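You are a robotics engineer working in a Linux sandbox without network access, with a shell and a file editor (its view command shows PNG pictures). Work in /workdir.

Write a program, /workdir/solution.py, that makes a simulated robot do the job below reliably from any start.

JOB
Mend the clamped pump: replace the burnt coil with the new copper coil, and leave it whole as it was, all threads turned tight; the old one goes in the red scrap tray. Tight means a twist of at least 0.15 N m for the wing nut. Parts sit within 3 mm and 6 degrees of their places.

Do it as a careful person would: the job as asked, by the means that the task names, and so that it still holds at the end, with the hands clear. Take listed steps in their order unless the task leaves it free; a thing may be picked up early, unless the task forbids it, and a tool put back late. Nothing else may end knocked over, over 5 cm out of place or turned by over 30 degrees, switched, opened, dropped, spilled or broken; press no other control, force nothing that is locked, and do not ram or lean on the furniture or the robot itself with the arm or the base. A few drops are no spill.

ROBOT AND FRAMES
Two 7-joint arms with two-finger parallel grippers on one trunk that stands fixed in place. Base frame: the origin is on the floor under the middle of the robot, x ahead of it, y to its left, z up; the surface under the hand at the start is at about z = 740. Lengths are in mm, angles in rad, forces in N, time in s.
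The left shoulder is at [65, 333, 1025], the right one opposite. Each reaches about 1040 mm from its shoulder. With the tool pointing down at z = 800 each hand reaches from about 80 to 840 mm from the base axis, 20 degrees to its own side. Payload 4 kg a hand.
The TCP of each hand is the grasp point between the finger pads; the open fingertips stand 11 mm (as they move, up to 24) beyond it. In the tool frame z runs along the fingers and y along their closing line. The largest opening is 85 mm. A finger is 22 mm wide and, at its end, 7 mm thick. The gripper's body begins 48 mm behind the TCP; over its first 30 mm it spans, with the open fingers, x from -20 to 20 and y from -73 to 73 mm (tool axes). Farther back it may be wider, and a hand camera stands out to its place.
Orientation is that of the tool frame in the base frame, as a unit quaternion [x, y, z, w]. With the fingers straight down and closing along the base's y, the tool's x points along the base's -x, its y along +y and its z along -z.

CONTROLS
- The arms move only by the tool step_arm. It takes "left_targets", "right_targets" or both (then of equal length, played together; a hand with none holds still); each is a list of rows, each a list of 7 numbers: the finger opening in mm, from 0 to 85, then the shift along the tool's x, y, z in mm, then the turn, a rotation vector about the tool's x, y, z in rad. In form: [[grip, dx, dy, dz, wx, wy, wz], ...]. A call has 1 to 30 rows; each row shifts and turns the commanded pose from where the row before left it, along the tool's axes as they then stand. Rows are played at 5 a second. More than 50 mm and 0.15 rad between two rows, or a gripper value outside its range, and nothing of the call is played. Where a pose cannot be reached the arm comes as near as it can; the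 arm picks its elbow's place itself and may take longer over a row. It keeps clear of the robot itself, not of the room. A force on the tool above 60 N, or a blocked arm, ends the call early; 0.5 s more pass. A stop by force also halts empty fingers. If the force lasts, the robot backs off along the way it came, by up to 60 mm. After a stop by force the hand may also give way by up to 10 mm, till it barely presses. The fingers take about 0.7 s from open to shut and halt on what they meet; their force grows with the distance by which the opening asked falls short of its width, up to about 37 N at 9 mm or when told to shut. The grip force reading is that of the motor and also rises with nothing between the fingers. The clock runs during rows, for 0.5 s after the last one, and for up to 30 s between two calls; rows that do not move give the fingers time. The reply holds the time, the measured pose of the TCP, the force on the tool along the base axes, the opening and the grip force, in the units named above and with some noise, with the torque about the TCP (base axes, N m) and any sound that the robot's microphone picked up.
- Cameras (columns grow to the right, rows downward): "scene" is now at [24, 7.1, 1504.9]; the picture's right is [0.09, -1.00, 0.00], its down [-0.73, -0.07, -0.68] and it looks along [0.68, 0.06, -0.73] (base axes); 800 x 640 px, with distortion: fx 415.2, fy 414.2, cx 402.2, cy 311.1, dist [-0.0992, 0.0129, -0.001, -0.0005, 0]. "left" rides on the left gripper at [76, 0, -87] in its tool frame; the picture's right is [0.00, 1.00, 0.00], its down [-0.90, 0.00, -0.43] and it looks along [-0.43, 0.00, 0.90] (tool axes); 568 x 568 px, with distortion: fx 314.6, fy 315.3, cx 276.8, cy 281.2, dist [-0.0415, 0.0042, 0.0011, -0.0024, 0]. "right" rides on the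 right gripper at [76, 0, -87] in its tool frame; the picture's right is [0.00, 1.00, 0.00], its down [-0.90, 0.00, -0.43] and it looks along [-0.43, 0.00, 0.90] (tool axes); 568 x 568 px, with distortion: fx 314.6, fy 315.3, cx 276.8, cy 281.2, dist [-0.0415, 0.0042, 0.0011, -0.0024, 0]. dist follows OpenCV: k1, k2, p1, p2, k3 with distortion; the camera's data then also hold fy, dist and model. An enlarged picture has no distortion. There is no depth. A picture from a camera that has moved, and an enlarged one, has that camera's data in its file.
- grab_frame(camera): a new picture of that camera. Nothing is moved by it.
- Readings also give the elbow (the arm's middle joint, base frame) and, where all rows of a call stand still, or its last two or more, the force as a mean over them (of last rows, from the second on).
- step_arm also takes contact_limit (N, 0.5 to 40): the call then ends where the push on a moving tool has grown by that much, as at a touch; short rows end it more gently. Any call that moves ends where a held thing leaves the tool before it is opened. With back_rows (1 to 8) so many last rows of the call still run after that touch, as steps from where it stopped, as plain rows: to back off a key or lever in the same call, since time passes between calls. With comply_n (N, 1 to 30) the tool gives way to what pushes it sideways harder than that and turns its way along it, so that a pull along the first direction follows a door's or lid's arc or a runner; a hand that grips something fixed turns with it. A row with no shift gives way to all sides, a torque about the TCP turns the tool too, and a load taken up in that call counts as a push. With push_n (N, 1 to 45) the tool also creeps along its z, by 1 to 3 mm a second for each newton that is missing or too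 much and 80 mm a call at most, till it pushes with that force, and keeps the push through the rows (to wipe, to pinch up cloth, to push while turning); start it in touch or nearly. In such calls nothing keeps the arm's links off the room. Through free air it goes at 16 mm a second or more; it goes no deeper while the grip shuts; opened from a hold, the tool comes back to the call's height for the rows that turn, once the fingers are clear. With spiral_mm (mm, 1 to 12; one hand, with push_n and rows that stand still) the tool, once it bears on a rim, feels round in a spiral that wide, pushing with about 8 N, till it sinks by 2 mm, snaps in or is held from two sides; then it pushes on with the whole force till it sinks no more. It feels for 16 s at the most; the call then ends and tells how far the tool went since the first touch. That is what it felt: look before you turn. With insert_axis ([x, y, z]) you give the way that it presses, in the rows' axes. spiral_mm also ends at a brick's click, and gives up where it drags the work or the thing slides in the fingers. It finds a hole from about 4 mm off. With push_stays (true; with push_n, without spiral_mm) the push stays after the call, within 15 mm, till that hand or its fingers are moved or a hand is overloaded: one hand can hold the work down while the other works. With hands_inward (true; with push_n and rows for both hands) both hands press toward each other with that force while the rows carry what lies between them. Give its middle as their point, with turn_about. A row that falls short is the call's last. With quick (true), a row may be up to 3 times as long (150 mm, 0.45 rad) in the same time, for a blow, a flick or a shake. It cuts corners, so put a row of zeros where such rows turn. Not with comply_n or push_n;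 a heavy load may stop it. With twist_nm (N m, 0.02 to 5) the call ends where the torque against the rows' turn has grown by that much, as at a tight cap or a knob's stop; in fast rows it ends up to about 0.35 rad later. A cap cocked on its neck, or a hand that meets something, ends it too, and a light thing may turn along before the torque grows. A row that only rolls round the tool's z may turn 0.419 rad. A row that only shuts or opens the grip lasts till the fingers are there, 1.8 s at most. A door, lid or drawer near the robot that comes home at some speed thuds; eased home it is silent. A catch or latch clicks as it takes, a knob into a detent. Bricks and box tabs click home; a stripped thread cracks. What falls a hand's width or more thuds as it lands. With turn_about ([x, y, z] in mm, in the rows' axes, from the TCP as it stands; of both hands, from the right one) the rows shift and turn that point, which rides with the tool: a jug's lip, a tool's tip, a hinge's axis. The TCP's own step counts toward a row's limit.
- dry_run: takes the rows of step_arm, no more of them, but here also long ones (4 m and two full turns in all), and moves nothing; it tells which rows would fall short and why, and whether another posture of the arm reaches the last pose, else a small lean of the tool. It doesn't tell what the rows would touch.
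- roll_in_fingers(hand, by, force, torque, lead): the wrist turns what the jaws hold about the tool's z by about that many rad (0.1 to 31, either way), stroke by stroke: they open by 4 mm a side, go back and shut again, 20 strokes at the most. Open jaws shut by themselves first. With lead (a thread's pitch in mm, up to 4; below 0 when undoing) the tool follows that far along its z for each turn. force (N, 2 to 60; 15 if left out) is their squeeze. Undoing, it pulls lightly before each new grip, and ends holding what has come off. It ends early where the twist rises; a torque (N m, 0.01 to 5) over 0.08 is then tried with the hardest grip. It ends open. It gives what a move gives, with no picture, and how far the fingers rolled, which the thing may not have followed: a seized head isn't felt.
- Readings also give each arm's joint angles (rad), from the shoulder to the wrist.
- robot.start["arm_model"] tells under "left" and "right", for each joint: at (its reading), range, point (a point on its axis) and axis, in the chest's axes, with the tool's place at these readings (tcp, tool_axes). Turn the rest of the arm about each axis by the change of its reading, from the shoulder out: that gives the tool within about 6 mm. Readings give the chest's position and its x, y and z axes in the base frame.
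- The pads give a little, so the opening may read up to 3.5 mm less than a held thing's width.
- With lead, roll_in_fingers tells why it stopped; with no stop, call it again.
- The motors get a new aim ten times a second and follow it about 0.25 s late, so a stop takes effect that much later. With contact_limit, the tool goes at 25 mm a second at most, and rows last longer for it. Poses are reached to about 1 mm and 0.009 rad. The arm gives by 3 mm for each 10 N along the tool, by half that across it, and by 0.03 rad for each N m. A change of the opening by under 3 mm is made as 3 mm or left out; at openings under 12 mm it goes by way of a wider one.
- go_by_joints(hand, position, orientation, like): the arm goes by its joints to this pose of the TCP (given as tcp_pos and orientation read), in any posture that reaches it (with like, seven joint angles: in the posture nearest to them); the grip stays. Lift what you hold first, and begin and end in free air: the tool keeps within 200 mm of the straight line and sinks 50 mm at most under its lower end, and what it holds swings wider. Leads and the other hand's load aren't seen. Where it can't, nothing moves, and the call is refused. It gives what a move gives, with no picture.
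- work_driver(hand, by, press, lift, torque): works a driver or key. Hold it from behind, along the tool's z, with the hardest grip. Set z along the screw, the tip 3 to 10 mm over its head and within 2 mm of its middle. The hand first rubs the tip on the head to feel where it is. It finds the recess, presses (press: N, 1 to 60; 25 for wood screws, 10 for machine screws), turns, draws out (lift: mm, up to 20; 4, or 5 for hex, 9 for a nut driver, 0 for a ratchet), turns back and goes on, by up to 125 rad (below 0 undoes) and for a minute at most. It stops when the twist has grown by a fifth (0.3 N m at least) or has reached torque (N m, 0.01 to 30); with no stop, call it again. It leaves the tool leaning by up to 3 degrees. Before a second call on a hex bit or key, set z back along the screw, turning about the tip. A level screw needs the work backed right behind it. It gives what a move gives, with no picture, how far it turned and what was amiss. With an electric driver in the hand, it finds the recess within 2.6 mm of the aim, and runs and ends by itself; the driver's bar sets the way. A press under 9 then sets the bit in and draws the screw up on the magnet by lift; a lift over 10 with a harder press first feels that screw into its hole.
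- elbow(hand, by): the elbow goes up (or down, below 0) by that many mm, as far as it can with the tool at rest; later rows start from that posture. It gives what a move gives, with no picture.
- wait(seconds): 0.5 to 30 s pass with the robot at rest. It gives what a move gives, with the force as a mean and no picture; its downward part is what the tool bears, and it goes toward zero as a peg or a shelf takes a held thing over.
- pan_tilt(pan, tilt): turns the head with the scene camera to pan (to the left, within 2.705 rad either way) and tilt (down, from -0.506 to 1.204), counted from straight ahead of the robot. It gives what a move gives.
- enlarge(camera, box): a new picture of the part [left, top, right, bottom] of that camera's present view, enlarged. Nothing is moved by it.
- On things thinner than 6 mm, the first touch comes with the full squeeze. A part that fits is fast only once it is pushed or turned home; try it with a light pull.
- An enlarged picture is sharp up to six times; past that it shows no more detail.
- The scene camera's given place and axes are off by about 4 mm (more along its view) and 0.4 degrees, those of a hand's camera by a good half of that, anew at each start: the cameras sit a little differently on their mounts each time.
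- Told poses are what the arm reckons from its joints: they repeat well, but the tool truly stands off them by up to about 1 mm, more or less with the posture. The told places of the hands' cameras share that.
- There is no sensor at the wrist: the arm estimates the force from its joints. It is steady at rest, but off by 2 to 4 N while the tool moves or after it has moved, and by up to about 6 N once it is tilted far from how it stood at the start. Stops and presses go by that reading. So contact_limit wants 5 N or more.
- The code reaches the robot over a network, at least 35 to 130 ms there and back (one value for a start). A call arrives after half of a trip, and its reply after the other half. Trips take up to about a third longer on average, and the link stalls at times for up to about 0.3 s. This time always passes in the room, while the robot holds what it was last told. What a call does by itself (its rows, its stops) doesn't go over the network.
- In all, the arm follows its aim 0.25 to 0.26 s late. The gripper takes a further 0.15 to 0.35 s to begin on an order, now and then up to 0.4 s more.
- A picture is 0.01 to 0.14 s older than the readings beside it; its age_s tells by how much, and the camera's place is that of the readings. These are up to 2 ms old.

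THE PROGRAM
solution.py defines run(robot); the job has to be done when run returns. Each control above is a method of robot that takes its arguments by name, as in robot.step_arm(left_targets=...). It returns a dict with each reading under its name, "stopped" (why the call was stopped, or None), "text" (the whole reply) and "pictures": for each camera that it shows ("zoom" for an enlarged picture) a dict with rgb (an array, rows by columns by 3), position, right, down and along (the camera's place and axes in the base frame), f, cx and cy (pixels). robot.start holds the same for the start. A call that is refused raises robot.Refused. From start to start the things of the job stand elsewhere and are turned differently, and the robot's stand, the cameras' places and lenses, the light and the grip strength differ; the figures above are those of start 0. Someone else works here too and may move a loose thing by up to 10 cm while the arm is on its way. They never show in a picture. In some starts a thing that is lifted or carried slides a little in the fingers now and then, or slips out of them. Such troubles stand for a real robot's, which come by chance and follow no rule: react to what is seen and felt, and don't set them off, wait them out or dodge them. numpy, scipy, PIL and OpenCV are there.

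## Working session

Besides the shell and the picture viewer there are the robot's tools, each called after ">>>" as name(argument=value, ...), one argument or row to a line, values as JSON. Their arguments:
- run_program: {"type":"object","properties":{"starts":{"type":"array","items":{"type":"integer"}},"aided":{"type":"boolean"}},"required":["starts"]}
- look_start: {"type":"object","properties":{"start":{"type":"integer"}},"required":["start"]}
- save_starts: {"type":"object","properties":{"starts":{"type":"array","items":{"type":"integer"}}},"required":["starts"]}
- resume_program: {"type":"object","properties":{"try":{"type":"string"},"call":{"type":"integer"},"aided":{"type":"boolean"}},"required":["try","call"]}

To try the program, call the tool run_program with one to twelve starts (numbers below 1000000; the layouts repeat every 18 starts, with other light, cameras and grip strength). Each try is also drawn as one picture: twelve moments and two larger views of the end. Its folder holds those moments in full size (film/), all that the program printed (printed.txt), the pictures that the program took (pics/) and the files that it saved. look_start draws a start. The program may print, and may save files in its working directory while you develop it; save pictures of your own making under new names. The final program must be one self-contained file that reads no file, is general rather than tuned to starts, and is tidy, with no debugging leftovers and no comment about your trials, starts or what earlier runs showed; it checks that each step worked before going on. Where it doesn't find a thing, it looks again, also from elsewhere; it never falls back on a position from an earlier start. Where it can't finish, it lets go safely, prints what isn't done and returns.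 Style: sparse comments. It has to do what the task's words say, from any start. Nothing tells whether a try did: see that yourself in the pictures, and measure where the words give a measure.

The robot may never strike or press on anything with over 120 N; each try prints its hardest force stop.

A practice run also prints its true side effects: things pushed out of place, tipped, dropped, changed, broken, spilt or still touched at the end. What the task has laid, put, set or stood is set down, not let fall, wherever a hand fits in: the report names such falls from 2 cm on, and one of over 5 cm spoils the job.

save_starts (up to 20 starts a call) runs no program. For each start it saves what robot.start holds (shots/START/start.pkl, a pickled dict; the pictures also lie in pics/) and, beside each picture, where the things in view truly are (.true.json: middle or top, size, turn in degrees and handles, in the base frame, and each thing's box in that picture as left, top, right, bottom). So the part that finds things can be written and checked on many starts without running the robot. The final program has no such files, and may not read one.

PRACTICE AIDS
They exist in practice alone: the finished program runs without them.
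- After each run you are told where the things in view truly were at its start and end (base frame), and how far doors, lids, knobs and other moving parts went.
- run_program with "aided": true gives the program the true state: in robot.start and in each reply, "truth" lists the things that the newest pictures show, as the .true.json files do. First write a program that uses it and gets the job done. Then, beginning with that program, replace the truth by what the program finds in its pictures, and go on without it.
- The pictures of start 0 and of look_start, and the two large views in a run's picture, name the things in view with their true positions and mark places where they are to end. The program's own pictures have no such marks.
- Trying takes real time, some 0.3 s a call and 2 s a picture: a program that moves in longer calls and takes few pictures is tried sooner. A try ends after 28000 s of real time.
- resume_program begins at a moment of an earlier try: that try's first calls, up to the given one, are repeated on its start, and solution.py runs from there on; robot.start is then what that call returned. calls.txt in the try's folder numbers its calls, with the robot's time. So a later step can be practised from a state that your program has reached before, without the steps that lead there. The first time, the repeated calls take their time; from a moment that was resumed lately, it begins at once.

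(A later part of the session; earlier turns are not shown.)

```bash
cd /workdir && sed -n 480,971p src/4_job.py
```

```text
            arm.jump(arm.facing(np.array([270, 520 * arm.sign, self.level + 340]), 0.0))
            arm.resting = True

    def bring(self, arm):
        """Make an arm ready for work, with the other one out of its way."""
        for other in self.arms:
            if other is not arm:
                self.rest(other)
        if not arm.load and (arm.resting or abs(arm.joints[2]) > 0.7):
            self.rise(arm)
            arm.jump(arm.facing(np.r_[self.pump[:2, 3] - (150, -60 * arm.sign), self.level + 290], 0.0))
        if arm.level is None:
            self.calibrate(arm)
        if arm.level != self.level:  # each arm reckons heights a little differently
            self.level = arm.level
            self.set_pump(self.pump)

    # ---- planning

    def spots(self, part):
        """Costs and poses of free places on the bench, if it can be off the ways of other loads."""
        radius, hub = part.shape.radius, self.pump[:2, 3]

        def distance(pose):
            return norm(Plan.POINTS - pose[:2, 3], axis=2)

        def room(mask):
            return cv2.distanceTransform(np.uint8(mask), cv2.DIST_L2, 5) * Plan.CELL

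        free = (room(self.bare) > radius + 30) & (distance(self.pump) > 150 + radius) & (distance(self.pump) < 450)
        cost = (distance(self.pump @ part.seat) / 100 + np.maximum(0, 120 - room(~self.clutter)) / 40
                + np.maximum(0, Plan.POINTS[..., 0] - hub[0] + 40) / 40)
        for shape, pose in self.loose(part):
            free &= distance(pose) > radius + shape.radius + 35
            way = unit(pose[:2, 3] - hub)
            along, aside = (Plan.POINTS - hub) @ way, (Plan.POINTS - hub) @ (way[1], -way[0])
            if apart(pose, self.pump) > 90:
                cost += 1.5 * ((along > 0) & (np.abs(aside) < 0.7 * (radius + shape.radius)))
            if lean(pose) > 0.3 or part.place == 'bench':
                cost += np.maximum(0, 160 - distance(pose)) / 40
        places = []
        while free.any() and len(places) < 16:
            places.append((cost[free].min(), Plan.POINTS[free][np.argmin(cost[free])]))
            free &= norm(Plan.POINTS - places[-1][1], axis=2) > 55
        return [(cost + 0.2 * abs(angle), frame((*place, self.level), turn(Z * (heading(self.pump) + angle))))
                for cost, place in places for angle in np.arange(-3, 5) * PI / 4]

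    def goals(self, part, place):
        """Costs and poses that would do for a part at a place."""
        if place == 'seat':
            count = 8 if part in (*self.nuts, self.ring) else 2 if part is self.new else 1
            return [(0.0, spun(self.pump @ part.seat, 2 * PI * i / count)) for i in range(count)]
        if place == 'tray':
            return [(norm(offset) / 20, self.tray.pose @ frame(offset + TRAY_FLOOR * Z, turn(Z * angle)))
                    for offset in grid(15, 15) for angle in np.arange(12) * PI / 6]
        return self.spots(part)

    def room(self, part, hand, tool):
        """How near a hand comes to anything but the part; its far end needs a wider berth."""
        least = np.inf
        for shape, at in self.others(part):
            near = apply(inv(at) @ tool, hand.points)
            near = near[norm(near - shape.middle, axis=1) < shape.radius + 25]
            if len(near) and least > 0:
                thing = apply(inv(tool) @ at, shape.points[:1200])
                berth = 0.3 * (-60 - thing[:, 2]).clip(0, 50)
                least = min(least, shape.gaps(near).min(), np.min(hand.gaps(thing) - berth))
        return least

    def strain(self, arm, part, grip, tool, pose):
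        """The cost of holding a part at a pose with the tool at another; infinite where that can't be done."""
        stations = [tool, tool @ frame(-45 * Z), raised(tool, max(self.clearance(pose), 45))]
        postures = [arm.posture(station) for station in stations]
        if tool[2, 2] > -0.3 or any(joints is None for joints in postures) or (arm.wrist(tool) + arm.shoulder)[0] < 250:
            return np.inf
        hand, tilt = hand_shape(grip.opening), np.arccos(min(1, -tool[2, 2]))
        points = apply(tool, hand.points)
        room = min(np.min(points[:, 2] + 0.1 * hand.points[:, 2].clip(-120, 0)) - self.level + 4,
                   self.room(part, hand, raised(tool, 1.5 * grip.low)))
        if room < 1:
            return np.inf
        overhung = tilt > 0.1 and any(self.room(part, hand, raised(tool, lift)) < 0 for lift in (25, 50, 80))
        return (max(0, max(norm(arm.wrist(station)) for station in stations) - 705) / 12
                + 2 * max(0, abs(postures[0][6]) - 2.2) + 3 * tilt + max(0, 5 - room) / 4 + 6 * overhung
                + min(6, 60 * np.mean(self.clutter[Plan.cells(points)] & (points[:, 2] < self.level + 160))))

    def best_goal(self, arm, part, grip, in_hand, goals, limit=np.inf):
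        stance, best = part.stance(in_hand), (limit, None)
        for cost, goal in sorted(goals, key=rank):
            if cost < best[0]:
                goal = goal @ stance
                best = min(best, (cost + self.strain(arm, part, grip, goal @ inv(in_hand), goal), goal), key=rank)
        return best

    def plan(self, part, grips, goals):
        """The arm and the grip that bring a part to one of the goals most easily, or None."""
        starts = [(self.strain(arm, part, grip, part.pose @ grip.pose, part.pose) + drawback
                   + arm.resting + 2 * (arm.level is None), arm, grip)
                  for grip, drawback in zip(grips, map(part.drawback, grips)) for arm in self.arms]
        least, choice = np.inf, None
        for i, (cost, arm, grip) in enumerate(sorted(starts, key=rank)):
            if cost < least and (i < 24 or not choice):
                rest, goal = self.best_goal(arm, part, grip, inv(grip.pose), goals, least - cost)
                if goal is not None:
                    least, choice = cost + rest, (arm, grip)
        return choice

    def ways(self, part, place):
        """Grips and goals to try, the best first; where no one grip serves both ends, the way leads by the bench."""
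        goals = self.goals(part, place)
        usual = [grip for grip in part.kind.grips if lean(part.pose) < 0.7 and part.tried.count(grip) < 2]
        yield usual, place, goals
        arms = [arm for arm in self.arms if any(
            self.best_goal(arm, part, grip, inv(grip.pose), goals)[1] is not None for grip in part.kind.grips)]
        spots = self.spots(part)
        relays = [(cost, pose) for cost, pose in spots if apart(pose, part.pose) > 30
                  and any(norm(arm.wrist(frame(pose[:3, 3] + 100 * Z, downward(0)))) < 690 for arm in arms)]
        yield usual, 'bench', relays
        makeshift = part.makeshift_grips()
        if place == 'tray':
            yield makeshift, place, goals
        yield part.kind.grips + makeshift, 'bench', relays
        yield part.kind.grips + makeshift, 'bench', spots

    # ---- handling

    def release(self, arm, grip):
        """Open and back off; a part that may tip over is first given just enough room to settle."""
        if grip.flaw and 9 < arm.width < grip.opening - 7:
            arm.open_to(arm.width + 4)
        arm.open_to(grip.opening)
        arm.back_off()

    def shut_on(self, arm, part, grip):
        soft = part is self.ring
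        arm.open_to(grip.width - 3 if soft else 0.0)
        if abs(arm.width - grip.width) > (5 if soft or grip.flaw and grip.width > 8 else 2.5):
            part.place = None if grip.flaw else part.place
            self.release(arm, grip)
            raise Mishap(f'the fingers missed the {part.name}')
        arm.load, part.grip, part.in_hand = part, grip, inv(grip.pose)

    def approach(self, arm, part, grip):
        """Go up to a part and measure it; False where it lies so differently that a new plan is due."""
        self.bring(arm)
        expected, tool = part.pose.copy(), part.pose @ grip.pose
        arm.open_to(grip.opening)
        self.travel(arm, arm.toward(tool, -70 * tool[:3, 2]))
        if self.look(arm, part):
            return apart(part.pose, expected) < 12
        self.search(part)
        return False

    def take(self, arm, part, grip):
        """Grip a part and lift it; tells whether that was done."""
        planned = part.pose @ grip.pose
        if not self.approach(arm, part, grip):
            return False
        part.tried.append(grip)
        if grip.low:  # both tips have to reach the bench, however the part is now seen to lean
            tool = part.pose @ grip.pose
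            spin = rotvec(planned @ inv(tool)) * (X + Y)
            grip.pose = inv(part.pose) @ nudged(tool, 0, spin, apply(part.pose, grip.point))
        if part in self.nuts and apart(part.pose, self.pump @ part.seat) < 3:
            self.unscrew(arm, part)
        else:
            tool = raised(part.pose @ grip.pose, 2 * grip.low)
            arm.settle(tool @ frame(-42 * Z), contact_limit=12)
            arm.move(tool, 8.0, contact_limit=10)
            arm.settle(tool, 0.6 if grip.low else 1.2, contact_limit=10)
            if grip.low:
                arm.play(arm.rows_by(-8 * Z, 1), contact_limit=7)
                arm.play(arm.rows_by(Z * max(0, fingertip(grip.width) - fingertip(grip.opening) - 1), 2))
            self.shut_on(arm, part, grip)
        part.place, start = 'hand', part.pose
        if arm.play(arm.rows_by(Z * max(self.clearance(start), 15), 5.0), contact_limit=20):
            arm.play(STILL)
            self.lower(arm, start, 6)
            self.let_go(arm, None)
            raise Mishap(f'the {part.name} caught on something')
        if not grip.flaw:
            part.tried.remove(grip)
        return True

    def lower(self, arm, goal, limit):
        """Let the load down till it bears; tells how far above its goal it then is."""
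        arm.play(arm.rows_by(Z * (goal[2, 3] - 4 - arm.load.pose[2, 3]), 2.5), contact_limit=limit)
        return arm.load.pose[2, 3] - goal[2, 3]

    def feel_in(self, arm, goal):
        """Feel round for the way in; tells how far above its goal the load then is."""
        arm.play(STILL * 5, push_n=7, spiral_mm=4, insert_axis=(-Z @ arm.pose[:3, :3]).tolist())
        return arm.load.pose[2, 3] - goal[2, 3]

    def let_go(self, arm, place):
        part = arm.load
        part.place = place if lean(part.pose) < part.kind.steady else None
        part.pose = levelled(part.pose)
        self.release(arm, part.grip)

    def aim(self, arm, goals):
        part = arm.load
        goal = self.best_goal(arm, part, part.grip, part.in_hand, goals)[1]
        if goal is None:
            raise Mishap(f'the {part.name} cannot be brought to its place in this grip')
        return goal

    def set_down(self, arm, goals, place):
        part = arm.load
        goal = self.aim(arm, goals)
        self.travel(arm, arm.toward(goal @ inv(part.in_hand), Z * (70 if place == 'tray' else 40)))
        self.look_at_load(arm)
        if place == 'tray':
            if not self.look(arm, self.tray):
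                self.search(self.tray)
            goal = self.aim(arm, self.goals(part, place))
            self.travel(arm, arm.toward(goal @ inv(part.in_hand), Z * 45))
        elif not part.held_well():
            goal = self.aim(arm, self.spots(part))
            self.travel(arm, arm.toward(goal @ inv(part.in_hand), Z * 20))
        arm.settle(raised(goal, 10) @ inv(part.in_hand), 2.0, contact_limit=8)
        if self.lower(arm, goal, 5) > 3 and self.lower(arm, goal, 9) > 5:
            self.bare[norm(Plan.POINTS - goal[:2, 3], axis=2) < 30] = 0
            raise Mishap(f'something lies where the {part.name} was to go')
        self.let_go(arm, place)
        if part.place is None or not self.look(arm, part):
            self.search(part)

    def line_up(self, arm, goal):
        """Bring the load to just above where it enters the pump; gives the goal as it is seen from there."""
        part = arm.load
        seat = inv(self.pump) @ goal
        above = raised(goal, self.level + STUD_TOP + 10 - goal[2, 3]) @ inv(part.in_hand)
        self.travel(arm, arm.toward(above, Z * 20))
        if not self.look_at_load(arm) or not part.held_well():
            raise Mishap(f'the {part.name} has shifted in the fingers')
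        self.refit_pump(arm)
        goal = self.pump @ seat
        arm.settle(raised(goal, self.level + STUD_TOP + 6 - goal[2, 3]) @ inv(part.in_hand), 1.5, contact_limit=8)
        arm.settle(raised(goal, part.entry + 5) @ inv(part.in_hand), 0.5, contact_limit=8)
        return goal

    def insert(self, arm):
        part = arm.load
        goal = self.line_up(arm, self.aim(arm, self.goals(part, 'seat')))
        gap = self.lower(arm, goal, 6)
        for _ in range(3):
            if gap > 1.5 and apart(part.pose, goal) < 4:
                gap = self.feel_in(arm, goal)
        if gap > 3 or apart(part.pose, goal) > 4:
            arm.play(arm.rows_by(Z * (part.entry + 10 - gap), 5.0), contact_limit=25)
            raise Mishap(f'the {part.name} did not go home')
        self.let_go(arm, 'seat')
        part.pose = goal
        if not self.look(arm, part):
            self.search(part)

    # ---- wing nuts

    def grip_wings(self, arm, nut, way):
        """Take a nut on its stud afresh; tells how far the wrist can then turn it that way."""
        pose = frame(np.r_[nut.pose[:2, 3], self.level + nut.seat[2, 3] + THREAD_PITCH * max(nut.unscrewed, 0)],
                     turn(Z * heading(nut.pose)))
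        options = [(arm.sign * joints[6], grip) for grip in nut.kind.grips
                   for joints in [arm.posture(pose @ grip.pose)] if joints is not None]
        if not options:
            raise Mishap('a wing nut is out of reach')
        roll, grip = min(options, key=lambda item: way * item[0])
        tool = pose @ grip.pose
        arm.open_to(grip.opening)
        back = sum(row[5] for row in arm.rows_to(tool, 40))
        arm.play(arm.rows_by(Z * (tool[2, 3] + 14 - arm.pose[2, 3]), 20) + STILL + arm.rows_round(back))
        arm.settle(raised(tool, 14), 1.0)
        arm.move(tool, 5.0, contact_limit=10)
        self.shut_on(arm, nut, grip)
        return STROKE_END - way * roll

    def turn_nut(self, arm, angle, step, **options):
        nut, before = arm.load, arm.pose
        stopped = arm.play(arm.rows_round(angle, step), **options)
        turned = angle_about(-Z, before[:3, 0], arm.pose[:3, 0])
        nut.unscrewed -= (angle / 2 + wrap(turned - angle / 2)) / (2 * PI)
        return stopped

    def comes_off(self, arm):
        """Pull lightly at the held nut."""
        height = arm.pose[2, 3]
        arm.play(arm.rows_by(4 * Z, 2) + STILL)
        return arm.pose[2, 3] - height > 1.8

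    def end_stroke(self, arm, start):
        """Let a nut go; half a turn has led the hand to the other side of the stud."""
        nut = arm.load
        arm.open_to(nut.grip.opening)
        nut.pose[:2, 3] = (start[:2, 3] + arm.pose[:2, 3]) / 2

    def unscrew(self, arm, nut):
        nut.slack = True
        while nut.unscrewed < 2 * THREAD_TURNS:
            room = self.grip_wings(arm, nut, -1)
            start = arm.pose
            self.turn_nut(arm, -room, 0.3)
            if nut.unscrewed > THREAD_TURNS / 2 and self.comes_off(arm):
                return
            self.end_stroke(arm, start)
        raise Failure(f'the {nut.name} does not come off')

    def start_thread(self, arm):
        nut = arm.load
        goal = raised(self.pump @ nut.seat, THREAD_PITCH * THREAD_TURNS)
        tool = arm.facing((goal @ inv(nut.in_hand))[:3, 3], -STROKE_END)
        goal = self.line_up(arm, spun(goal, heading(tool @ nut.in_hand) - heading(goal)))
        for _ in range(3):
            gap = self.lower(arm, goal, 5)
            if gap > 1.5:
                gap = self.feel_in(arm, goal)
            if not -2 < gap < 6 or apart(nut.pose, goal) > 4.5:
                break
            nut.unscrewed, start = THREAD_TURNS, arm.pose
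            self.turn_nut(arm, PI, 0.2, push_n=4)
            if not self.comes_off(arm):
                nut.slack = True
                return self.let_go(arm, 'seat')
            arm.move(raised(start, 5))
        arm.play(arm.rows_by(12 * Z, 4))
        raise Mishap(f'the {nut.name} did not take on its thread')

    def stroke(self, arm, nut):
        """Turn a nut on as far as the wrist goes; True once it twists back hard enough to part the fingers."""
        if nut.unscrewed < -2:
            raise Failure(f'the {nut.name} does not get tight')
        room = self.grip_wings(arm, nut, 1)
        start, snug, parted = arm.pose, arm.width, False
        while room > 0.05:
            near, before = nut.unscrewed < 0.6, nut.unscrewed
            self.turn_nut(arm, min(room, 0.25 if near else PI / 2), 0.07 if near else 0.3, twist_nm=0.6)
            room -= max(0.05, 2 * PI * (before - nut.unscrewed))
            if arm.width > snug + (0.2 if parted else 1.2):
                return True
            parted = arm.width > snug + 0.2
        self.end_stroke(arm, start)
        return False

    def tighten(self, nut):
        """Turn a started nut tight; False if no hand can get at it."""
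        choice = self.plan(nut, nut.kind.grips, self.goals(nut, 'seat'))
        if choice is None:
            return False
        arm, grip = choice
        while self.approach(arm, nut, grip) and nut.place == 'seat':
            while not self.stroke(arm, nut):
                pass
            loaded = arm.moment[2]
            arm.open_to(grip.opening)
            twist = loaded - arm.moment[2]
            if twist > 2 * TIGHT:
                arm.back_off()
                if nut.unscrewed > 1.5:  # it binds too early
                    return self.carry(nut, 'bench')
                nut.slack, nut.unscrewed = False, 0.0
                print(f'The {nut.name} is tight at {twist:.2f} N m.')
                break
        return True

    # ---- the whole

    def carry(self, part, place):
        """Move a part to a place, or a stage nearer to it; False if no hand can."""
        for grips, place, goals in self.ways(part, place):
            choice = self.plan(part, grips, goals)
            if choice:
                break
        else:
            return False
        arm, grip = choice
        if self.take(arm, part, grip):
            if place != 'seat':
                self.set_down(arm, goals, place)
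            elif part in self.nuts:
                self.start_thread(arm)
            else:
                self.insert(arm)
        return True

    def make_room(self, part):
        """Move the nearest loose part away from one that no hand can get at; else doubt what was seen."""
        around = [p for p in self.parts if p.place in ('bench', 'pump') and p not in (part, self.tray)
                  and apart(p.pose, part.pose) < p.shape.radius + 110]
        if not any(self.carry(p, 'bench') for p in sorted(around, key=lambda p: apart(p.pose, part.pose))):
            part.place = None
            raise Mishap(f'no hand can get at the {part.name}')

    def free_hands(self):
        for arm in self.arms:
            if arm.load and arm.load.place == 'seat':
                self.let_go(arm, 'seat')
            elif arm.load:
                self.set_down(arm, self.spots(arm.load), 'bench')

    def persist(self, part, stage):
        """Repeat a stage till it tells that the part is done, finding whatever gets lost on the way."""
        for _ in range(ATTEMPTS):
            try:
                self.free_hands()
                for lost in self.parts:
                    if lost.place is None:
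                        self.search(lost)
                if stage():
                    return part.tried.clear()
            except (Mishap, self.robot.Refused) as mishap:
                print(f'Trying again: {mishap}.')
        raise Failure(f'the {part.name} could not be brought to its place')

    def deliver(self, part, place):
        def stage():
            there = part.place == place and not (place == 'bench' and self.over_tray(part.middle))
            done = there and not (place == 'seat' and part.slack)
            if not (done or (self.tighten(part) if there else self.carry(part, place))):
                self.make_room(part)
            return done

        self.persist(part, stage)

    def clear_stand(self):
        """Fetch away what has fallen by the stand, while that is bare enough for a hand to get at it."""
        def stage():
            return not (self.over_pump(part.middle, part.shape.radius) and self.carry(part, 'bench'))

        for part in (*self.nuts, self.cover, self.housing, self.bridge):
            self.persist(part, stage)

    def tell_coils(self):
        """See which of the two bared coils is the burnt one."""
        arm = min(self.arms, key=lambda a: a.resting)
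        self.hover(arm)
        shot = self.shot(arm, apply(self.pump, 50 * Z), 70)
        shares = [shot.tint_share(COIL, part.pose, self.others(part)) for part in (self.burnt, self.sound)]
        if shares[0] > shares[1]:
            self.burnt.seat, self.sound.seat = self.sound.seat, self.burnt.seat
            self.set_pump(self.pump)
        self.new.seat = self.burnt.seat

    def check_housing(self):
        """The impeller and the seal ring ride on the housing, but a fall may have shaken them off."""
        self.housing.shape = BARE_HOUSING
        self.parts.append(self.ring)
        self.set_pump(self.pump)
        arm = min(self.arms, key=lambda a: a.resting)
        self.hover(arm, 1.5)
        if self.shot(arm, self.ring.middle, 40).tint_share(HUB, self.housing.pose) < 0.25:
            raise Failure('the impeller has fallen out')
        if not (self.look(arm, self.ring) and self.seated(self.ring)):
            self.ring.place = None
            self.deliver(self.ring, 'seat')

    def steps(self):
        def moves(words, parts, place):
            return [(f'{words} the {part.name}', functools.partial(self.deliver, part, place)) for part in parts]

        return [('find the things', self.survey),
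                *moves('take off', [*self.nuts, self.cover, self.housing, self.bridge], 'bench'),
                ('tell which coil is burnt', self.tell_coils),
                *moves('scrap', [self.burnt], 'tray'),
                ('clear the stand', self.clear_stand),
                *moves('fit', [self.new, self.bridge, self.housing], 'seat'),
                ('check the impeller and the seal ring', self.check_housing),
                *moves('fit', [self.cover, *self.nuts], 'seat')]

    def withdraw(self):
        """Leave with empty hands, whatever has happened."""
        for _ in range(3):
            with contextlib.suppress(*self.troubles):
                self.free_hands()
        for arm in self.arms:
            with contextlib.suppress(*self.troubles):
                if arm.load:
                    self.lower(arm, frame(Z * self.level), 6)
                    self.let_go(arm, None)
            with contextlib.suppress(*self.troubles):
                self.rest(arm)


def run(robot):
    job = Job(robot)
    steps = job.steps()
    try:
        while steps:
            steps[0][1]()
            steps.pop(0)
    except job.troubles as trouble:
        print(f'Stopped: {trouble}. Not done: {"; ".join(name for name, _ in steps)}.')
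    job.withdraw()
```

>>> run_program(
  starts=[72,73,74,75,76,77,78,79,80,81,82,83],
)

```text
start 72: the program ran to its end; ended at 1126 s after 653 calls; force stops 0; side effects: none; picture: runs/040_start72/film.png
truly, at the start (base frame, mm): copper coil middle [668.0, 221.0, 783.0], turned -90.0 degrees; new copper coil middle [595.0, -68.0, 759.0], turned -94.0 degrees; terminal bridge middle [668.0, 200.0, 807.0], turned -90.0 degrees; rotor housing middle [668.0, 200.0, 833.0], turned -90.0 degrees; seal ring middle [668.0, 200.0, 848.0], turned -90.0 degrees; volute cover middle [654.0, 200.0, 875.0], turned -90.0 degrees; wing nut middle [668.0, 253.0, 867.0], turned -90.0 degrees; wing nut middle [668.0, 147.0, 867.0], turned -90.0 degrees; burnt coil middle [668.0, 179.0, 783.0], turned -90.0 degrees; red scrap tray top [728.0, -20.0, 744.0], turned -90.0 degrees
truly, at the end (base frame, mm): copper coil middle [668.0, 221.0, 783.0], turned -90.0 degrees; new copper coil middle [668.0, 178.0, 783.0], turned -90.0 degrees; terminal bridge middle [668.0, 200.0, 807.0], turned -90.0 degrees; rotor housing middle [668.0, 199.0, 833.0], turned -90.0 degrees; seal ring middle [669.0, 199.0, 848.0], turned -90.0 degrees; volute cover middle [654.0, 200.0, 875.0], turned -91.0 degrees; wing nut middle [668.0, 253.0, 867.0], turned -41.0 degrees; wing nut middle [668.0, 147.0, 867.0], turned -51.0 degrees; burnt coil middle [728.0, -20.0, 763.0], turned -30.0 degrees; red scrap tray top [728.0, -20.0, 744.0], turned -90.0 degrees; thumb nut middle [576.0, 573.0, 759.0], turned -90.0 degrees
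Trying again: the terminal bridge slipped out of the fingers.
The right wing nut is tight at 0.39 N m.
The left wing nut is tight at 0.46 N m.

start 73: the program ran to its end; ended at 1093 s after 677 calls; force stops 0; side effects: none; picture: runs/040_start73/film.png
truly, at the start (base frame, mm): copper coil middle [668.0, 221.0, 783.0], turned -90.0 degrees; terminal bridge middle [668.0, 200.0, 807.0], turned -90.0 degrees; rotor housing middle [668.0, 200.0, 833.0], turned -90.0 degrees; seal ring middle [668.0, 200.0, 848.0], turned -90.0 degrees; volute cover middle [654.0, 200.0, 875.0], turned -90.0 degrees; wing nut middle [668.0, 253.0, 867.0], turned -90.0 degrees; wing nut middle [668.0, 147.0, 867.0], turned -90.0 degrees; burnt coil middle [668.0, 179.0, 783.0], turned -90.0 degrees; red scrap tray top [621.0, -23.0, 744.0], turned 93.0 degrees
truly, at the end (base frame, mm): copper coil middle [668.0, 221.0, 783.0], turned -90.0 degrees; new copper coil middle [668.0, 179.0, 783.0], turned 90.0 degrees; terminal bridge middle [668.0, 199.0, 807.0], turned -90.0 degrees; rotor housing middle [668.0, 200.0, 833.0], turned -90.0 degrees; seal ring middle [668.0, 199.0, 848.0], turned -90.0 degrees; volute cover middle [655.0, 200.0, 875.0], turned -90.0 degrees; wing nut middle [668.0, 253.0, 867.0], turned -41.0 degrees; wing nut middle [668.0, 147.0, 867.0], turned -50.0 degrees; burnt coil middle [620.0, -23.0, 763.0], turned -88.0 degrees; red scrap tray top [621.0, -23.0, 744.0], turned 93.0 degrees; thumb nut middle [576.0, 573.0, 759.0], turned -90.0 degrees
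The right wing nut is tight at 0.60 N m.
The left wing nut is tight at 0.52 N m.

start 74: the program ran to its end; ended at 1202 s after 709 calls; force stops 0; side effects: none; picture: runs/040_start74/film.png
truly, at the start (base frame, mm): copper coil middle [668.0, 121.0, 783.0], turned -90.0 degrees; new copper coil middle [479.0, 10.0, 759.0], turned 64.0 degrees; terminal bridge middle [668.0, 100.0, 807.0], turned -90.0 degrees; rotor housing middle [668.0, 100.0, 833.0], turned -90.0 degrees; seal ring middle [668.0, 100.0, 848.0], turned -90.0 degrees; volute cover middle [654.0, 100.0, 875.0], turned -90.0 degrees; wing nut middle [668.0, 153.0, 867.0], turned -90.0 degrees; wing nut middle [668.0, 47.0, 867.0], turned -90.0 degrees; burnt coil middle [668.0, 79.0, 783.0], turned -90.0 degrees; red scrap tray top [728.0, -120.0, 744.0], turned -90.0 degrees; shop towel middle [668.0, -327.0, 759.0], its own corners [[641.0, -294.0, 741.0], [611.0, -423.0, 743.0], [745.0, -373.0, 741.0], [655.0, -224.0, 741.0]], 18% lying open; red scrap tray middle [728.0, -120.0, 757.0], turned -90.0 degrees
truly, at the end (base frame, mm): copper coil middle [668.0, 121.0, 783.0], turned -90.0 degrees; new copper coil middle [668.0, 79.0, 783.0], turned 90.0 degrees; terminal bridge middle [668.0, 100.0, 807.0], turned -90.0 degrees; rotor housing middle [668.0, 100.0, 833.0], turned -90.0 degrees; seal ring middle [668.0, 100.0, 848.0], turned -90.0 degrees; volute cover middle [655.0, 100.0, 875.0], turned -90.0 degrees; wing nut middle [668.0, 153.0, 867.0], turned -50.0 degrees; wing nut middle [668.0, 47.0, 867.0], turned -59.0 degrees; burnt coil middle [727.0, -120.0, 763.0], turned -120.0 degrees; red scrap tray top [728.0, -120.0, 744.0], turned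 -90.0 degrees; thumb nut middle [576.0, 523.0, 759.0], turned -90.0 degrees; thumb nut middle [576.0, 473.0, 759.0], turned -90.0 degrees; thumb nut middle [576.0, 573.0, 759.0], turned -90.0 degrees
Trying again: the cover slipped out of the fingers.
The right wing nut is tight at 0.56 N m.
The left wing nut is tight at 0.69 N m.

start 75: the program ran to its end; ended at 1122 s after 690 calls; force stops 0; side effects: none; picture: runs/040_start75/film.png
truly, at the start (base frame, mm): copper coil middle [668.0, 121.0, 783.0], turned -90.0 degrees; new copper coil middle [682.0, -48.0, 759.0], turned -75.0 degrees; terminal bridge middle [668.0, 100.0, 807.0], turned -90.0 degrees; rotor housing middle [668.0, 100.0, 833.0], turned -90.0 degrees; seal ring middle [668.0, 100.0, 848.0], turned -90.0 degrees; volute cover middle [654.0, 100.0, 875.0], turned -90.0 degrees; wing nut middle [668.0, 153.0, 867.0], turned -90.0 degrees; wing nut middle [668.0, 47.0, 867.0], turned -90.0 degrees; burnt coil middle [668.0, 79.0, 783.0], turned -90.0 degrees; red scrap tray top [547.0, 54.0, 744.0], turned -97.0 degrees; red scrap tray middle [547.0, 54.0, 757.0], turned -97.0 degrees; shop towel middle [668.0, -327.0, 759.0], its own corners [[641.0, -294.0, 741.0], [611.0, -423.0, 743.0], [745.0, -373.0, 741.0], [655.0, -224.0, 741.0]], 18% lying open
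truly, at the end (base frame, mm): copper coil middle [668.0, 121.0, 783.0], turned -90.0 degrees; new copper coil middle [668.0, 79.0, 783.0], turned -90.0 degrees; terminal bridge middle [668.0, 100.0, 807.0], turned -90.0 degrees; rotor housing middle [668.0, 100.0, 833.0], turned -90.0 degrees; seal ring middle [668.0, 100.0, 848.0], turned -90.0 degrees; volute cover middle [654.0, 101.0, 875.0], turned -90.0 degrees; wing nut middle [668.0, 153.0, 867.0], turned -50.0 degrees; wing nut middle [668.0, 47.0, 867.0], turned -84.0 degrees; burnt coil middle [547.0, 53.0, 763.0], turned 23.0 degrees; red scrap tray top [547.0, 54.0, 744.0], turned -97.0 degrees; thumb nut middle [576.0, 523.0, 759.0], turned -90.0 degrees; thumb nut middle [576.0, 473.0, 759.0], turned -90.0 degrees; thumb nut middle [576.0, 573.0, 759.0], turned -90.0 degrees
The right wing nut is tight at 0.91 N m.
Trying again: the left wing nut slipped out of the fingers.
The left wing nut is tight at 0.59 N m.

start 76: the program ran to its end; ended at 1092 s after 661 calls; force stops 0; side effects: none; picture: runs/040_start76/film.png
truly, at the start (base frame, mm): copper coil middle [668.0, 121.0, 783.0], turned -90.0 degrees; new copper coil middle [571.0, 229.0, 759.0], turned 112.0 degrees; terminal bridge middle [668.0, 100.0, 807.0], turned -90.0 degrees; rotor housing middle [668.0, 100.0, 833.0], turned -90.0 degrees; seal ring middle [668.0, 100.0, 848.0], turned -90.0 degrees; volute cover middle [654.0, 100.0, 875.0], turned -90.0 degrees; wing nut middle [668.0, 153.0, 867.0], turned -90.0 degrees; wing nut middle [668.0, 47.0, 867.0], turned -90.0 degrees; burnt coil middle [668.0, 79.0, 783.0], turned -90.0 degrees; red scrap tray top [531.0, -41.0, 744.0], turned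 48.0 degrees; red scrap tray middle [531.0, -41.0, 757.0], turned 48.0 degrees
truly, at the end (base frame, mm): copper coil middle [668.0, 121.0, 783.0], turned -90.0 degrees; new copper coil middle [668.0, 79.0, 783.0], turned 90.0 degrees; terminal bridge middle [669.0, 99.0, 807.0], turned -90.0 degrees; rotor housing middle [668.0, 99.0, 833.0], turned -90.0 degrees; seal ring middle [668.0, 99.0, 848.0], turned -90.0 degrees; volute cover middle [654.0, 99.0, 875.0], turned -90.0 degrees; wing nut middle [668.0, 153.0, 867.0], turned -50.0 degrees; wing nut middle [668.0, 47.0, 867.0], turned -59.0 degrees; burnt coil middle [531.0, -41.0, 763.0], turned 108.0 degrees; red scrap tray top [531.0, -41.0, 744.0], turned 48.0 degrees; thumb nut middle [576.0, 523.0, 759.0], turned -90.0 degrees; thumb nut middle [576.0, 473.0, 759.0], turned -90.0 degrees; thumb nut middle [576.0, 573.0, 759.0], turned -90.0 degrees
The right wing nut is tight at 0.63 N m.
The left wing nut is tight at 0.72 N m.

start 77: the program ran to its end; ended at 1110 s after 673 calls; force stops 0; side effects: none; picture: runs/040_start77/film.png
truly, at the start (base frame, mm): copper coil middle [618.0, -29.0, 783.0], turned -90.0 degrees; new copper coil middle [515.0, 75.0, 759.0], turned 54.0 degrees; terminal bridge middle [618.0, -50.0, 807.0], turned -90.0 degrees; rotor housing middle [618.0, -50.0, 833.0], turned -90.0 degrees; seal ring middle [618.0, -50.0, 848.0], turned -90.0 degrees; volute cover middle [604.0, -50.0, 875.0], turned -90.0 degrees; wing nut middle [618.0, 3.0, 867.0], turned -90.0 degrees; wing nut middle [618.0, -103.0, 867.0], turned -90.0 degrees; burnt coil middle [618.0, -71.0, 783.0], turned -90.0 degrees; red scrap tray top [498.0, -80.0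, 744.0], turned -104.0 degrees; thumb nut middle [526.0, 323.0, 759.0], turned -90.0 degrees; rotor middle [638.0, 260.0, 824.0], turned -90.0 degrees; thumb nut middle [526.0, 373.0, 759.0], turned -90.0 degrees; spinner cap middle [581.0, 365.0, 763.0], turned -90.0 degrees; link plug middle [638.0, 315.0, 766.0], turned -90.0 degrees; red scrap tray middle [498.0, -80.0, 757.0], turned -104.0 degrees
truly, at the end (base frame, mm): copper coil middle [618.0, -29.0, 783.0], turned -90.0 degrees; new copper coil middle [618.0, -71.0, 783.0], turned -90.0 degrees; terminal bridge middle [618.0, -49.0, 807.0], turned -90.0 degrees; rotor housing middle [619.0, -50.0, 833.0], turned -90.0 degrees; seal ring middle [619.0, -50.0, 848.0], turned -90.0 degrees; volute cover middle [605.0, -50.0, 875.0], turned -90.0 degrees; wing nut middle [618.0, 3.0, 867.0], turned -2.0 degrees; wing nut middle [618.0, -103.0, 867.0], turned -11.0 degrees; burnt coil middle [501.0, -81.0, 763.0], turned 136.0 degrees; red scrap tray top [498.0, -80.0, 744.0], turned -104.0 degrees; thumb nut middle [526.0, 473.0, 759.0], turned -90.0 degrees; thumb nut middle [526.0, 423.0, 759.0], turned -90.0 degrees; thumb nut middle [526.0, 373.0, 759.0], turned -90.0 degrees
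The right wing nut is tight at 0.51 N m.
The left wing nut is tight at 0.56 N m.

start 78: the program ran to its end; ended at 1094 s after 666 calls; force stops 0; side effects: none; picture: runs/040_start78/film.png
truly, at the start (base frame, mm): copper coil middle [668.0, 121.0, 783.0], turned -90.0 degrees; new copper coil middle [520.0, -95.0, 759.0], turned 2.0 degrees; terminal bridge middle [668.0, 100.0, 807.0], turned -90.0 degrees; rotor housing middle [668.0, 100.0, 833.0], turned -90.0 degrees; seal ring middle [668.0, 100.0, 848.0], turned -90.0 degrees; volute cover middle [654.0, 100.0, 875.0], turned -90.0 degrees; wing nut middle [668.0, 153.0, 867.0], turned -90.0 degrees; wing nut middle [668.0, 47.0, 867.0], turned -90.0 degrees; burnt coil middle [668.0, 79.0, 783.0], turned -90.0 degrees; red scrap tray top [667.0, -74.0, 744.0], turned -15.0 degrees
truly, at the end (base frame, mm): copper coil middle [668.0, 121.0, 783.0], turned -90.0 degrees; new copper coil middle [668.0, 79.0, 783.0], turned 90.0 degrees; terminal bridge middle [668.0, 100.0, 807.0], turned -90.0 degrees; rotor housing middle [668.0, 100.0, 833.0], turned -90.0 degrees; seal ring middle [668.0, 100.0, 848.0], turned -90.0 degrees; volute cover middle [655.0, 100.0, 875.0], turned -90.0 degrees; wing nut middle [668.0, 153.0, 867.0], turned -50.0 degrees; wing nut middle [668.0, 47.0, 867.0], turned -72.0 degrees; burnt coil middle [668.0, -75.0, 763.0], turned 15.0 degrees; red scrap tray top [667.0, -74.0, 744.0], turned -15.0 degrees; thumb nut middle [576.0, 523.0, 759.0], turned -90.0 degrees; thumb nut middle [576.0, 473.0, 759.0], turned -90.0 degrees; thumb nut middle [576.0, 573.0, 759.0], turned -90.0 degrees
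The right wing nut is tight at 0.73 N m.
The left wing nut is tight at 0.56 N m.

start 79: the program ran to its end; ended at 1108 s after 690 calls; force stops 0; side effects: none; picture: runs/040_start79/film.png
truly, at the start (base frame, mm): copper coil middle [618.0, 71.0, 783.0], turned -90.0 degrees; new copper coil middle [593.0, 218.0, 759.0], turned -4.0 degrees; terminal bridge middle [618.0, 50.0, 807.0], turned -90.0 degrees; rotor housing middle [618.0, 50.0, 833.0], turned -90.0 degrees; seal ring middle [618.0, 50.0, 848.0], turned -90.0 degrees; volute cover middle [604.0, 50.0, 875.0], turned -90.0 degrees; wing nut middle [618.0, 103.0, 867.0], turned -90.0 degrees; wing nut middle [618.0, -3.0, 867.0], turned -90.0 degrees; burnt coil middle [618.0, 29.0, 783.0], turned -90.0 degrees; red scrap tray top [611.0, -171.0, 744.0], turned -157.0 degrees; rotor middle [638.0, 360.0, 824.0], turned -90.0 degrees; thumb nut middle [526.0, 423.0, 759.0], turned -90.0 degrees
truly, at the end (base frame, mm): copper coil middle [618.0, 71.0, 783.0], turned -90.0 degrees; new copper coil middle [618.0, 29.0, 783.0], turned 90.0 degrees; terminal bridge middle [617.0, 50.0, 807.0], turned -90.0 degrees; rotor housing middle [619.0, 50.0, 833.0], turned -90.0 degrees; seal ring middle [618.0, 50.0, 848.0], turned -84.0 degrees; volute cover middle [604.0, 50.0, 875.0], turned -91.0 degrees; wing nut middle [618.0, 103.0, 867.0], turned -56.0 degrees; wing nut middle [618.0, -3.0, 867.0], turned -65.0 degrees; burnt coil middle [611.0, -171.0, 763.0], turned -7.0 degrees; red scrap tray top [611.0, -171.0, 744.0], turned -157.0 degrees; thumb nut middle [526.0, 523.0, 759.0], turned -90.0 degrees; thumb nut middle [526.0, 473.0, 759.0], turned -90.0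 degrees; thumb nut middle [526.0, 573.0, 759.0], turned -90.0 degrees; thumb nut middle [526.0, 423.0, 759.0], turned -90.0 degrees; spinner cap middle [581.0, 465.0, 763.0], turned -90.0 degrees; drive collar middle [581.0, 540.0, 757.0], turned -90.0 degrees
Trying again: the new coil has shifted in the fingers.
Trying again: the cover did not go home.
The right wing nut is tight at 0.72 N m.
The left wing nut is tight at 0.53 N m.

start 80: the program ran to its end; ended at 1095 s after 667 calls; force stops 0; side effects: none; picture: runs/040_start80/film.png
truly, at the start (base frame, mm): copper coil middle [618.0, 171.0, 783.0], turned -90.0 degrees; new copper coil middle [479.0, 5.0, 759.0], turned -59.0 degrees; terminal bridge middle [618.0, 150.0, 807.0], turned -90.0 degrees; rotor housing middle [618.0, 150.0, 833.0], turned -90.0 degrees; seal ring middle [618.0, 150.0, 848.0], turned -90.0 degrees; volute cover middle [604.0, 150.0, 875.0], turned -90.0 degrees; wing nut middle [618.0, 203.0, 867.0], turned -90.0 degrees; wing nut middle [618.0, 97.0, 867.0], turned -90.0 degrees; burnt coil middle [618.0, 129.0, 783.0], turned -90.0 degrees; red scrap tray top [678.0, -70.0, 744.0], turned -90.0 degrees; rotor middle [638.0, 460.0, 824.0], turned -90.0 degrees; thumb nut middle [526.0, 523.0, 759.0], turned -90.0 degrees; fan capacitor middle [706.0, 453.0, 767.0], turned -90.0 degrees; link plug middle [638.0, 515.0, 766.0], turned -90.0 degrees; thumb nut middle [526.0, 573.0, 759.0], turned -90.0 degrees; spinner cap middle [581.0, 565.0, 763.0], turned -90.0 degrees
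truly, at the end (base frame, mm): copper coil middle [618.0, 171.0, 783.0], turned -90.0 degrees; new copper coil middle [618.0, 128.0, 783.0], turned -90.0 degrees; terminal bridge middle [619.0, 150.0, 807.0], turned -90.0 degrees; rotor housing middle [618.0, 149.0, 833.0], turned -90.0 degrees; seal ring middle [618.0, 149.0, 848.0], turned -89.0 degrees; volute cover middle [604.0, 149.0, 875.0], turned -90.0 degrees; wing nut middle [618.0, 203.0, 867.0], turned -46.0 degrees; wing nut middle [618.0, 97.0, 867.0], turned 124.0 degrees; burnt coil middle [678.0, -70.0, 763.0], turned -30.0 degrees; red scrap tray top [678.0, -70.0, 744.0], turned -90.0 degrees; thumb nut middle [526.0, 523.0, 759.0], turned -90.0 degrees; thumb nut middle [526.0, 573.0, 759.0], turned -90.0 degrees; thumb nut middle [526.0, 623.0, 759.0], turned -90.0 degrees; thumb nut middle [526.0, 673.0, 759.0], turned -90.0 degrees; spinner cap middle [581.0, 565.0, 763.0], turned -90.0 degrees
Trying again: the right wing nut slipped out of the fingers.
The right wing nut is tight at 0.47 N m.
The left wing nut is tight at 0.61 N m.

start 81: the program ran to its end; ended at 1133 s after 672 calls; force stops 0; side effects: none; picture: runs/040_start81/film.png
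truly, at the start (base frame, mm): copper coil middle [668.0, 121.0, 783.0], turned -90.0 degrees; new copper coil middle [493.0, 77.0, 759.0], turned -71.0 degrees; terminal bridge middle [668.0, 100.0, 807.0], turned -90.0 degrees; rotor housing middle [668.0, 100.0, 833.0], turned -90.0 degrees; seal ring middle [668.0, 100.0, 848.0], turned -90.0 degrees; volute cover middle [654.0, 100.0, 875.0], turned -90.0 degrees; wing nut middle [668.0, 153.0, 867.0], turned -90.0 degrees; wing nut middle [668.0, 47.0, 867.0], turned -90.0 degrees; burnt coil middle [668.0, 79.0, 783.0], turned -90.0 degrees; red scrap tray top [728.0, -120.0, 744.0], turned -90.0 degrees; red scrap tray middle [728.0, -120.0, 757.0], turned -90.0 degrees; shop towel middle [668.0, -327.0, 759.0], its own corners [[641.0, -294.0, 741.0], [611.0, -423.0, 743.0], [745.0, -373.0, 741.0], [655.0, -224.0, 741.0]], 18% lying open
truly, at the end (base frame, mm): copper coil middle [668.0, 121.0, 783.0], turned -90.0 degrees; new copper coil middle [668.0, 79.0, 783.0], turned 90.0 degrees; terminal bridge middle [668.0, 101.0, 807.0], turned -90.0 degrees; rotor housing middle [668.0, 100.0, 833.0], turned -90.0 degrees; seal ring middle [668.0, 100.0, 848.0], turned -90.0 degrees; volute cover middle [654.0, 101.0, 875.0], turned -91.0 degrees; wing nut middle [668.0, 153.0, 867.0], turned -50.0 degrees; wing nut middle [668.0, 47.0, 867.0], turned -88.0 degrees; burnt coil middle [728.0, -120.0, 763.0], turned -30.0 degrees; red scrap tray top [728.0, -120.0, 744.0], turned -90.0 degrees; thumb nut middle [576.0, 523.0, 759.0], turned -90.0 degrees; thumb nut middle [576.0, 473.0, 759.0], turned -90.0 degrees; thumb nut middle [576.0, 573.0, 759.0], turned -90.0 degrees
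The right wing nut is tight at 0.65 N m.
The left wing nut is tight at 0.57 N m.

start 82: the program ran to its end; ended at 1171 s after 693 calls; force stops 0; side effects: none; picture: runs/040_start82/film.png
truly, at the start (base frame, mm): copper coil middle [668.0, 121.0, 783.0], turned -90.0 degrees; new copper coil middle [527.0, 126.0, 759.0], turned -168.0 degrees; terminal bridge middle [668.0, 100.0, 807.0], turned -90.0 degrees; rotor housing middle [668.0, 100.0, 833.0], turned -90.0 degrees; seal ring middle [668.0, 100.0, 848.0], turned -90.0 degrees; volute cover middle [654.0, 100.0, 875.0], turned -90.0 degrees; wing nut middle [668.0, 153.0, 867.0], turned -90.0 degrees; wing nut middle [668.0, 47.0, 867.0], turned -90.0 degrees; burnt coil middle [668.0, 79.0, 783.0], turned -90.0 degrees; red scrap tray top [728.0, -120.0, 744.0], turned -90.0 degrees
truly, at the end (base frame, mm): copper coil middle [668.0, 121.0, 783.0], turned -90.0 degrees; new copper coil middle [668.0, 78.0, 783.0], turned 90.0 degrees; terminal bridge middle [668.0, 99.0, 807.0], turned -90.0 degrees; rotor housing middle [668.0, 99.0, 833.0], turned -91.0 degrees; seal ring middle [668.0, 99.0, 848.0], turned -91.0 degrees; volute cover middle [654.0, 99.0, 875.0], turned -90.0 degrees; wing nut middle [668.0, 153.0, 867.0], turned -50.0 degrees; wing nut middle [668.0, 47.0, 867.0], turned -59.0 degrees; burnt coil middle [728.0, -120.0, 763.0], turned 150.0 degrees; red scrap tray top [728.0, -120.0, 744.0], turned -90.0 degrees; thumb nut middle [576.0, 523.0, 759.0], turned -90.0 degrees; thumb nut middle [576.0, 473.0, 759.0], turned -90.0 degrees; thumb nut middle [576.0, 573.0, 759.0], turned -90.0 degrees
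Trying again: the fingers missed the cover.
The right wing nut is tight at 0.49 N m.
The left wing nut is tight at 0.50 N m.

start 83: the program ran to its end; ended at 1066 s after 649 calls; force stops 0; side effects: none; picture: runs/040_start83/film.png
truly, at the start (base frame, mm): copper coil middle [618.0, 171.0, 783.0], turned -90.0 degrees; new copper coil middle [481.0, -155.0, 759.0], turned -32.0 degrees; terminal bridge middle [618.0, 150.0, 807.0], turned -90.0 degrees; rotor housing middle [618.0, 150.0, 833.0], turned -90.0 degrees; seal ring middle [618.0, 150.0, 848.0], turned -90.0 degrees; volute cover middle [604.0, 150.0, 875.0], turned -90.0 degrees; wing nut middle [618.0, 203.0, 867.0], turned -90.0 degrees; wing nut middle [618.0, 97.0, 867.0], turned -90.0 degrees; burnt coil middle [618.0, 129.0, 783.0], turned -90.0 degrees; red scrap tray top [643.0, -6.0, 744.0], turned 91.0 degrees; red scrap tray middle [643.0, -6.0, 757.0], turned 91.0 degrees; rotor middle [638.0, 460.0, 824.0], turned -90.0 degrees; thumb nut middle [526.0, 523.0, 759.0], turned -90.0 degrees; shop towel middle [618.0, -277.0, 759.0], its own corners [[591.0, -244.0, 741.0], [561.0, -373.0, 743.0], [695.0, -323.0, 741.0], [605.0, -174.0, 741.0]], 18% lying open; thumb nut middle [526.0, 573.0, 759.0], turned -90.0 degrees; link plug middle [638.0, 515.0, 766.0], turned -90.0 degrees
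truly, at the end (base frame, mm): copper coil middle [618.0, 171.0, 783.0], turned -90.0 degrees; new copper coil middle [618.0, 129.0, 783.0], turned -90.0 degrees; terminal bridge middle [617.0, 149.0, 807.0], turned -90.0 degrees; rotor housing middle [618.0, 150.0, 833.0], turned -90.0 degrees; seal ring middle [618.0, 150.0, 848.0], turned -90.0 degrees; volute cover middle [604.0, 151.0, 875.0], turned -90.0 degrees; wing nut middle [618.0, 203.0, 867.0], turned -47.0 degrees; wing nut middle [618.0, 97.0, 867.0], turned -57.0 degrees; burnt coil middle [643.0, -6.0, 763.0], turned 31.0 degrees; red scrap tray top [643.0, -6.0, 744.0], turned 91.0 degrees; thumb nut middle [526.0, 523.0, 759.0], turned -90.0 degrees; thumb nut middle [526.0, 573.0, 759.0], turned -90.0 degrees; thumb nut middle [526.0, 623.0, 759.0], turned -90.0 degrees; thumb nut middle [526.0, 673.0, 759.0], turned -90.0 degrees; spinner cap middle [581.0, 565.0, 763.0], turned -90.0 degrees
The right wing nut is tight at 0.58 N m.
The left wing nut is tight at 0.69 N m.
```

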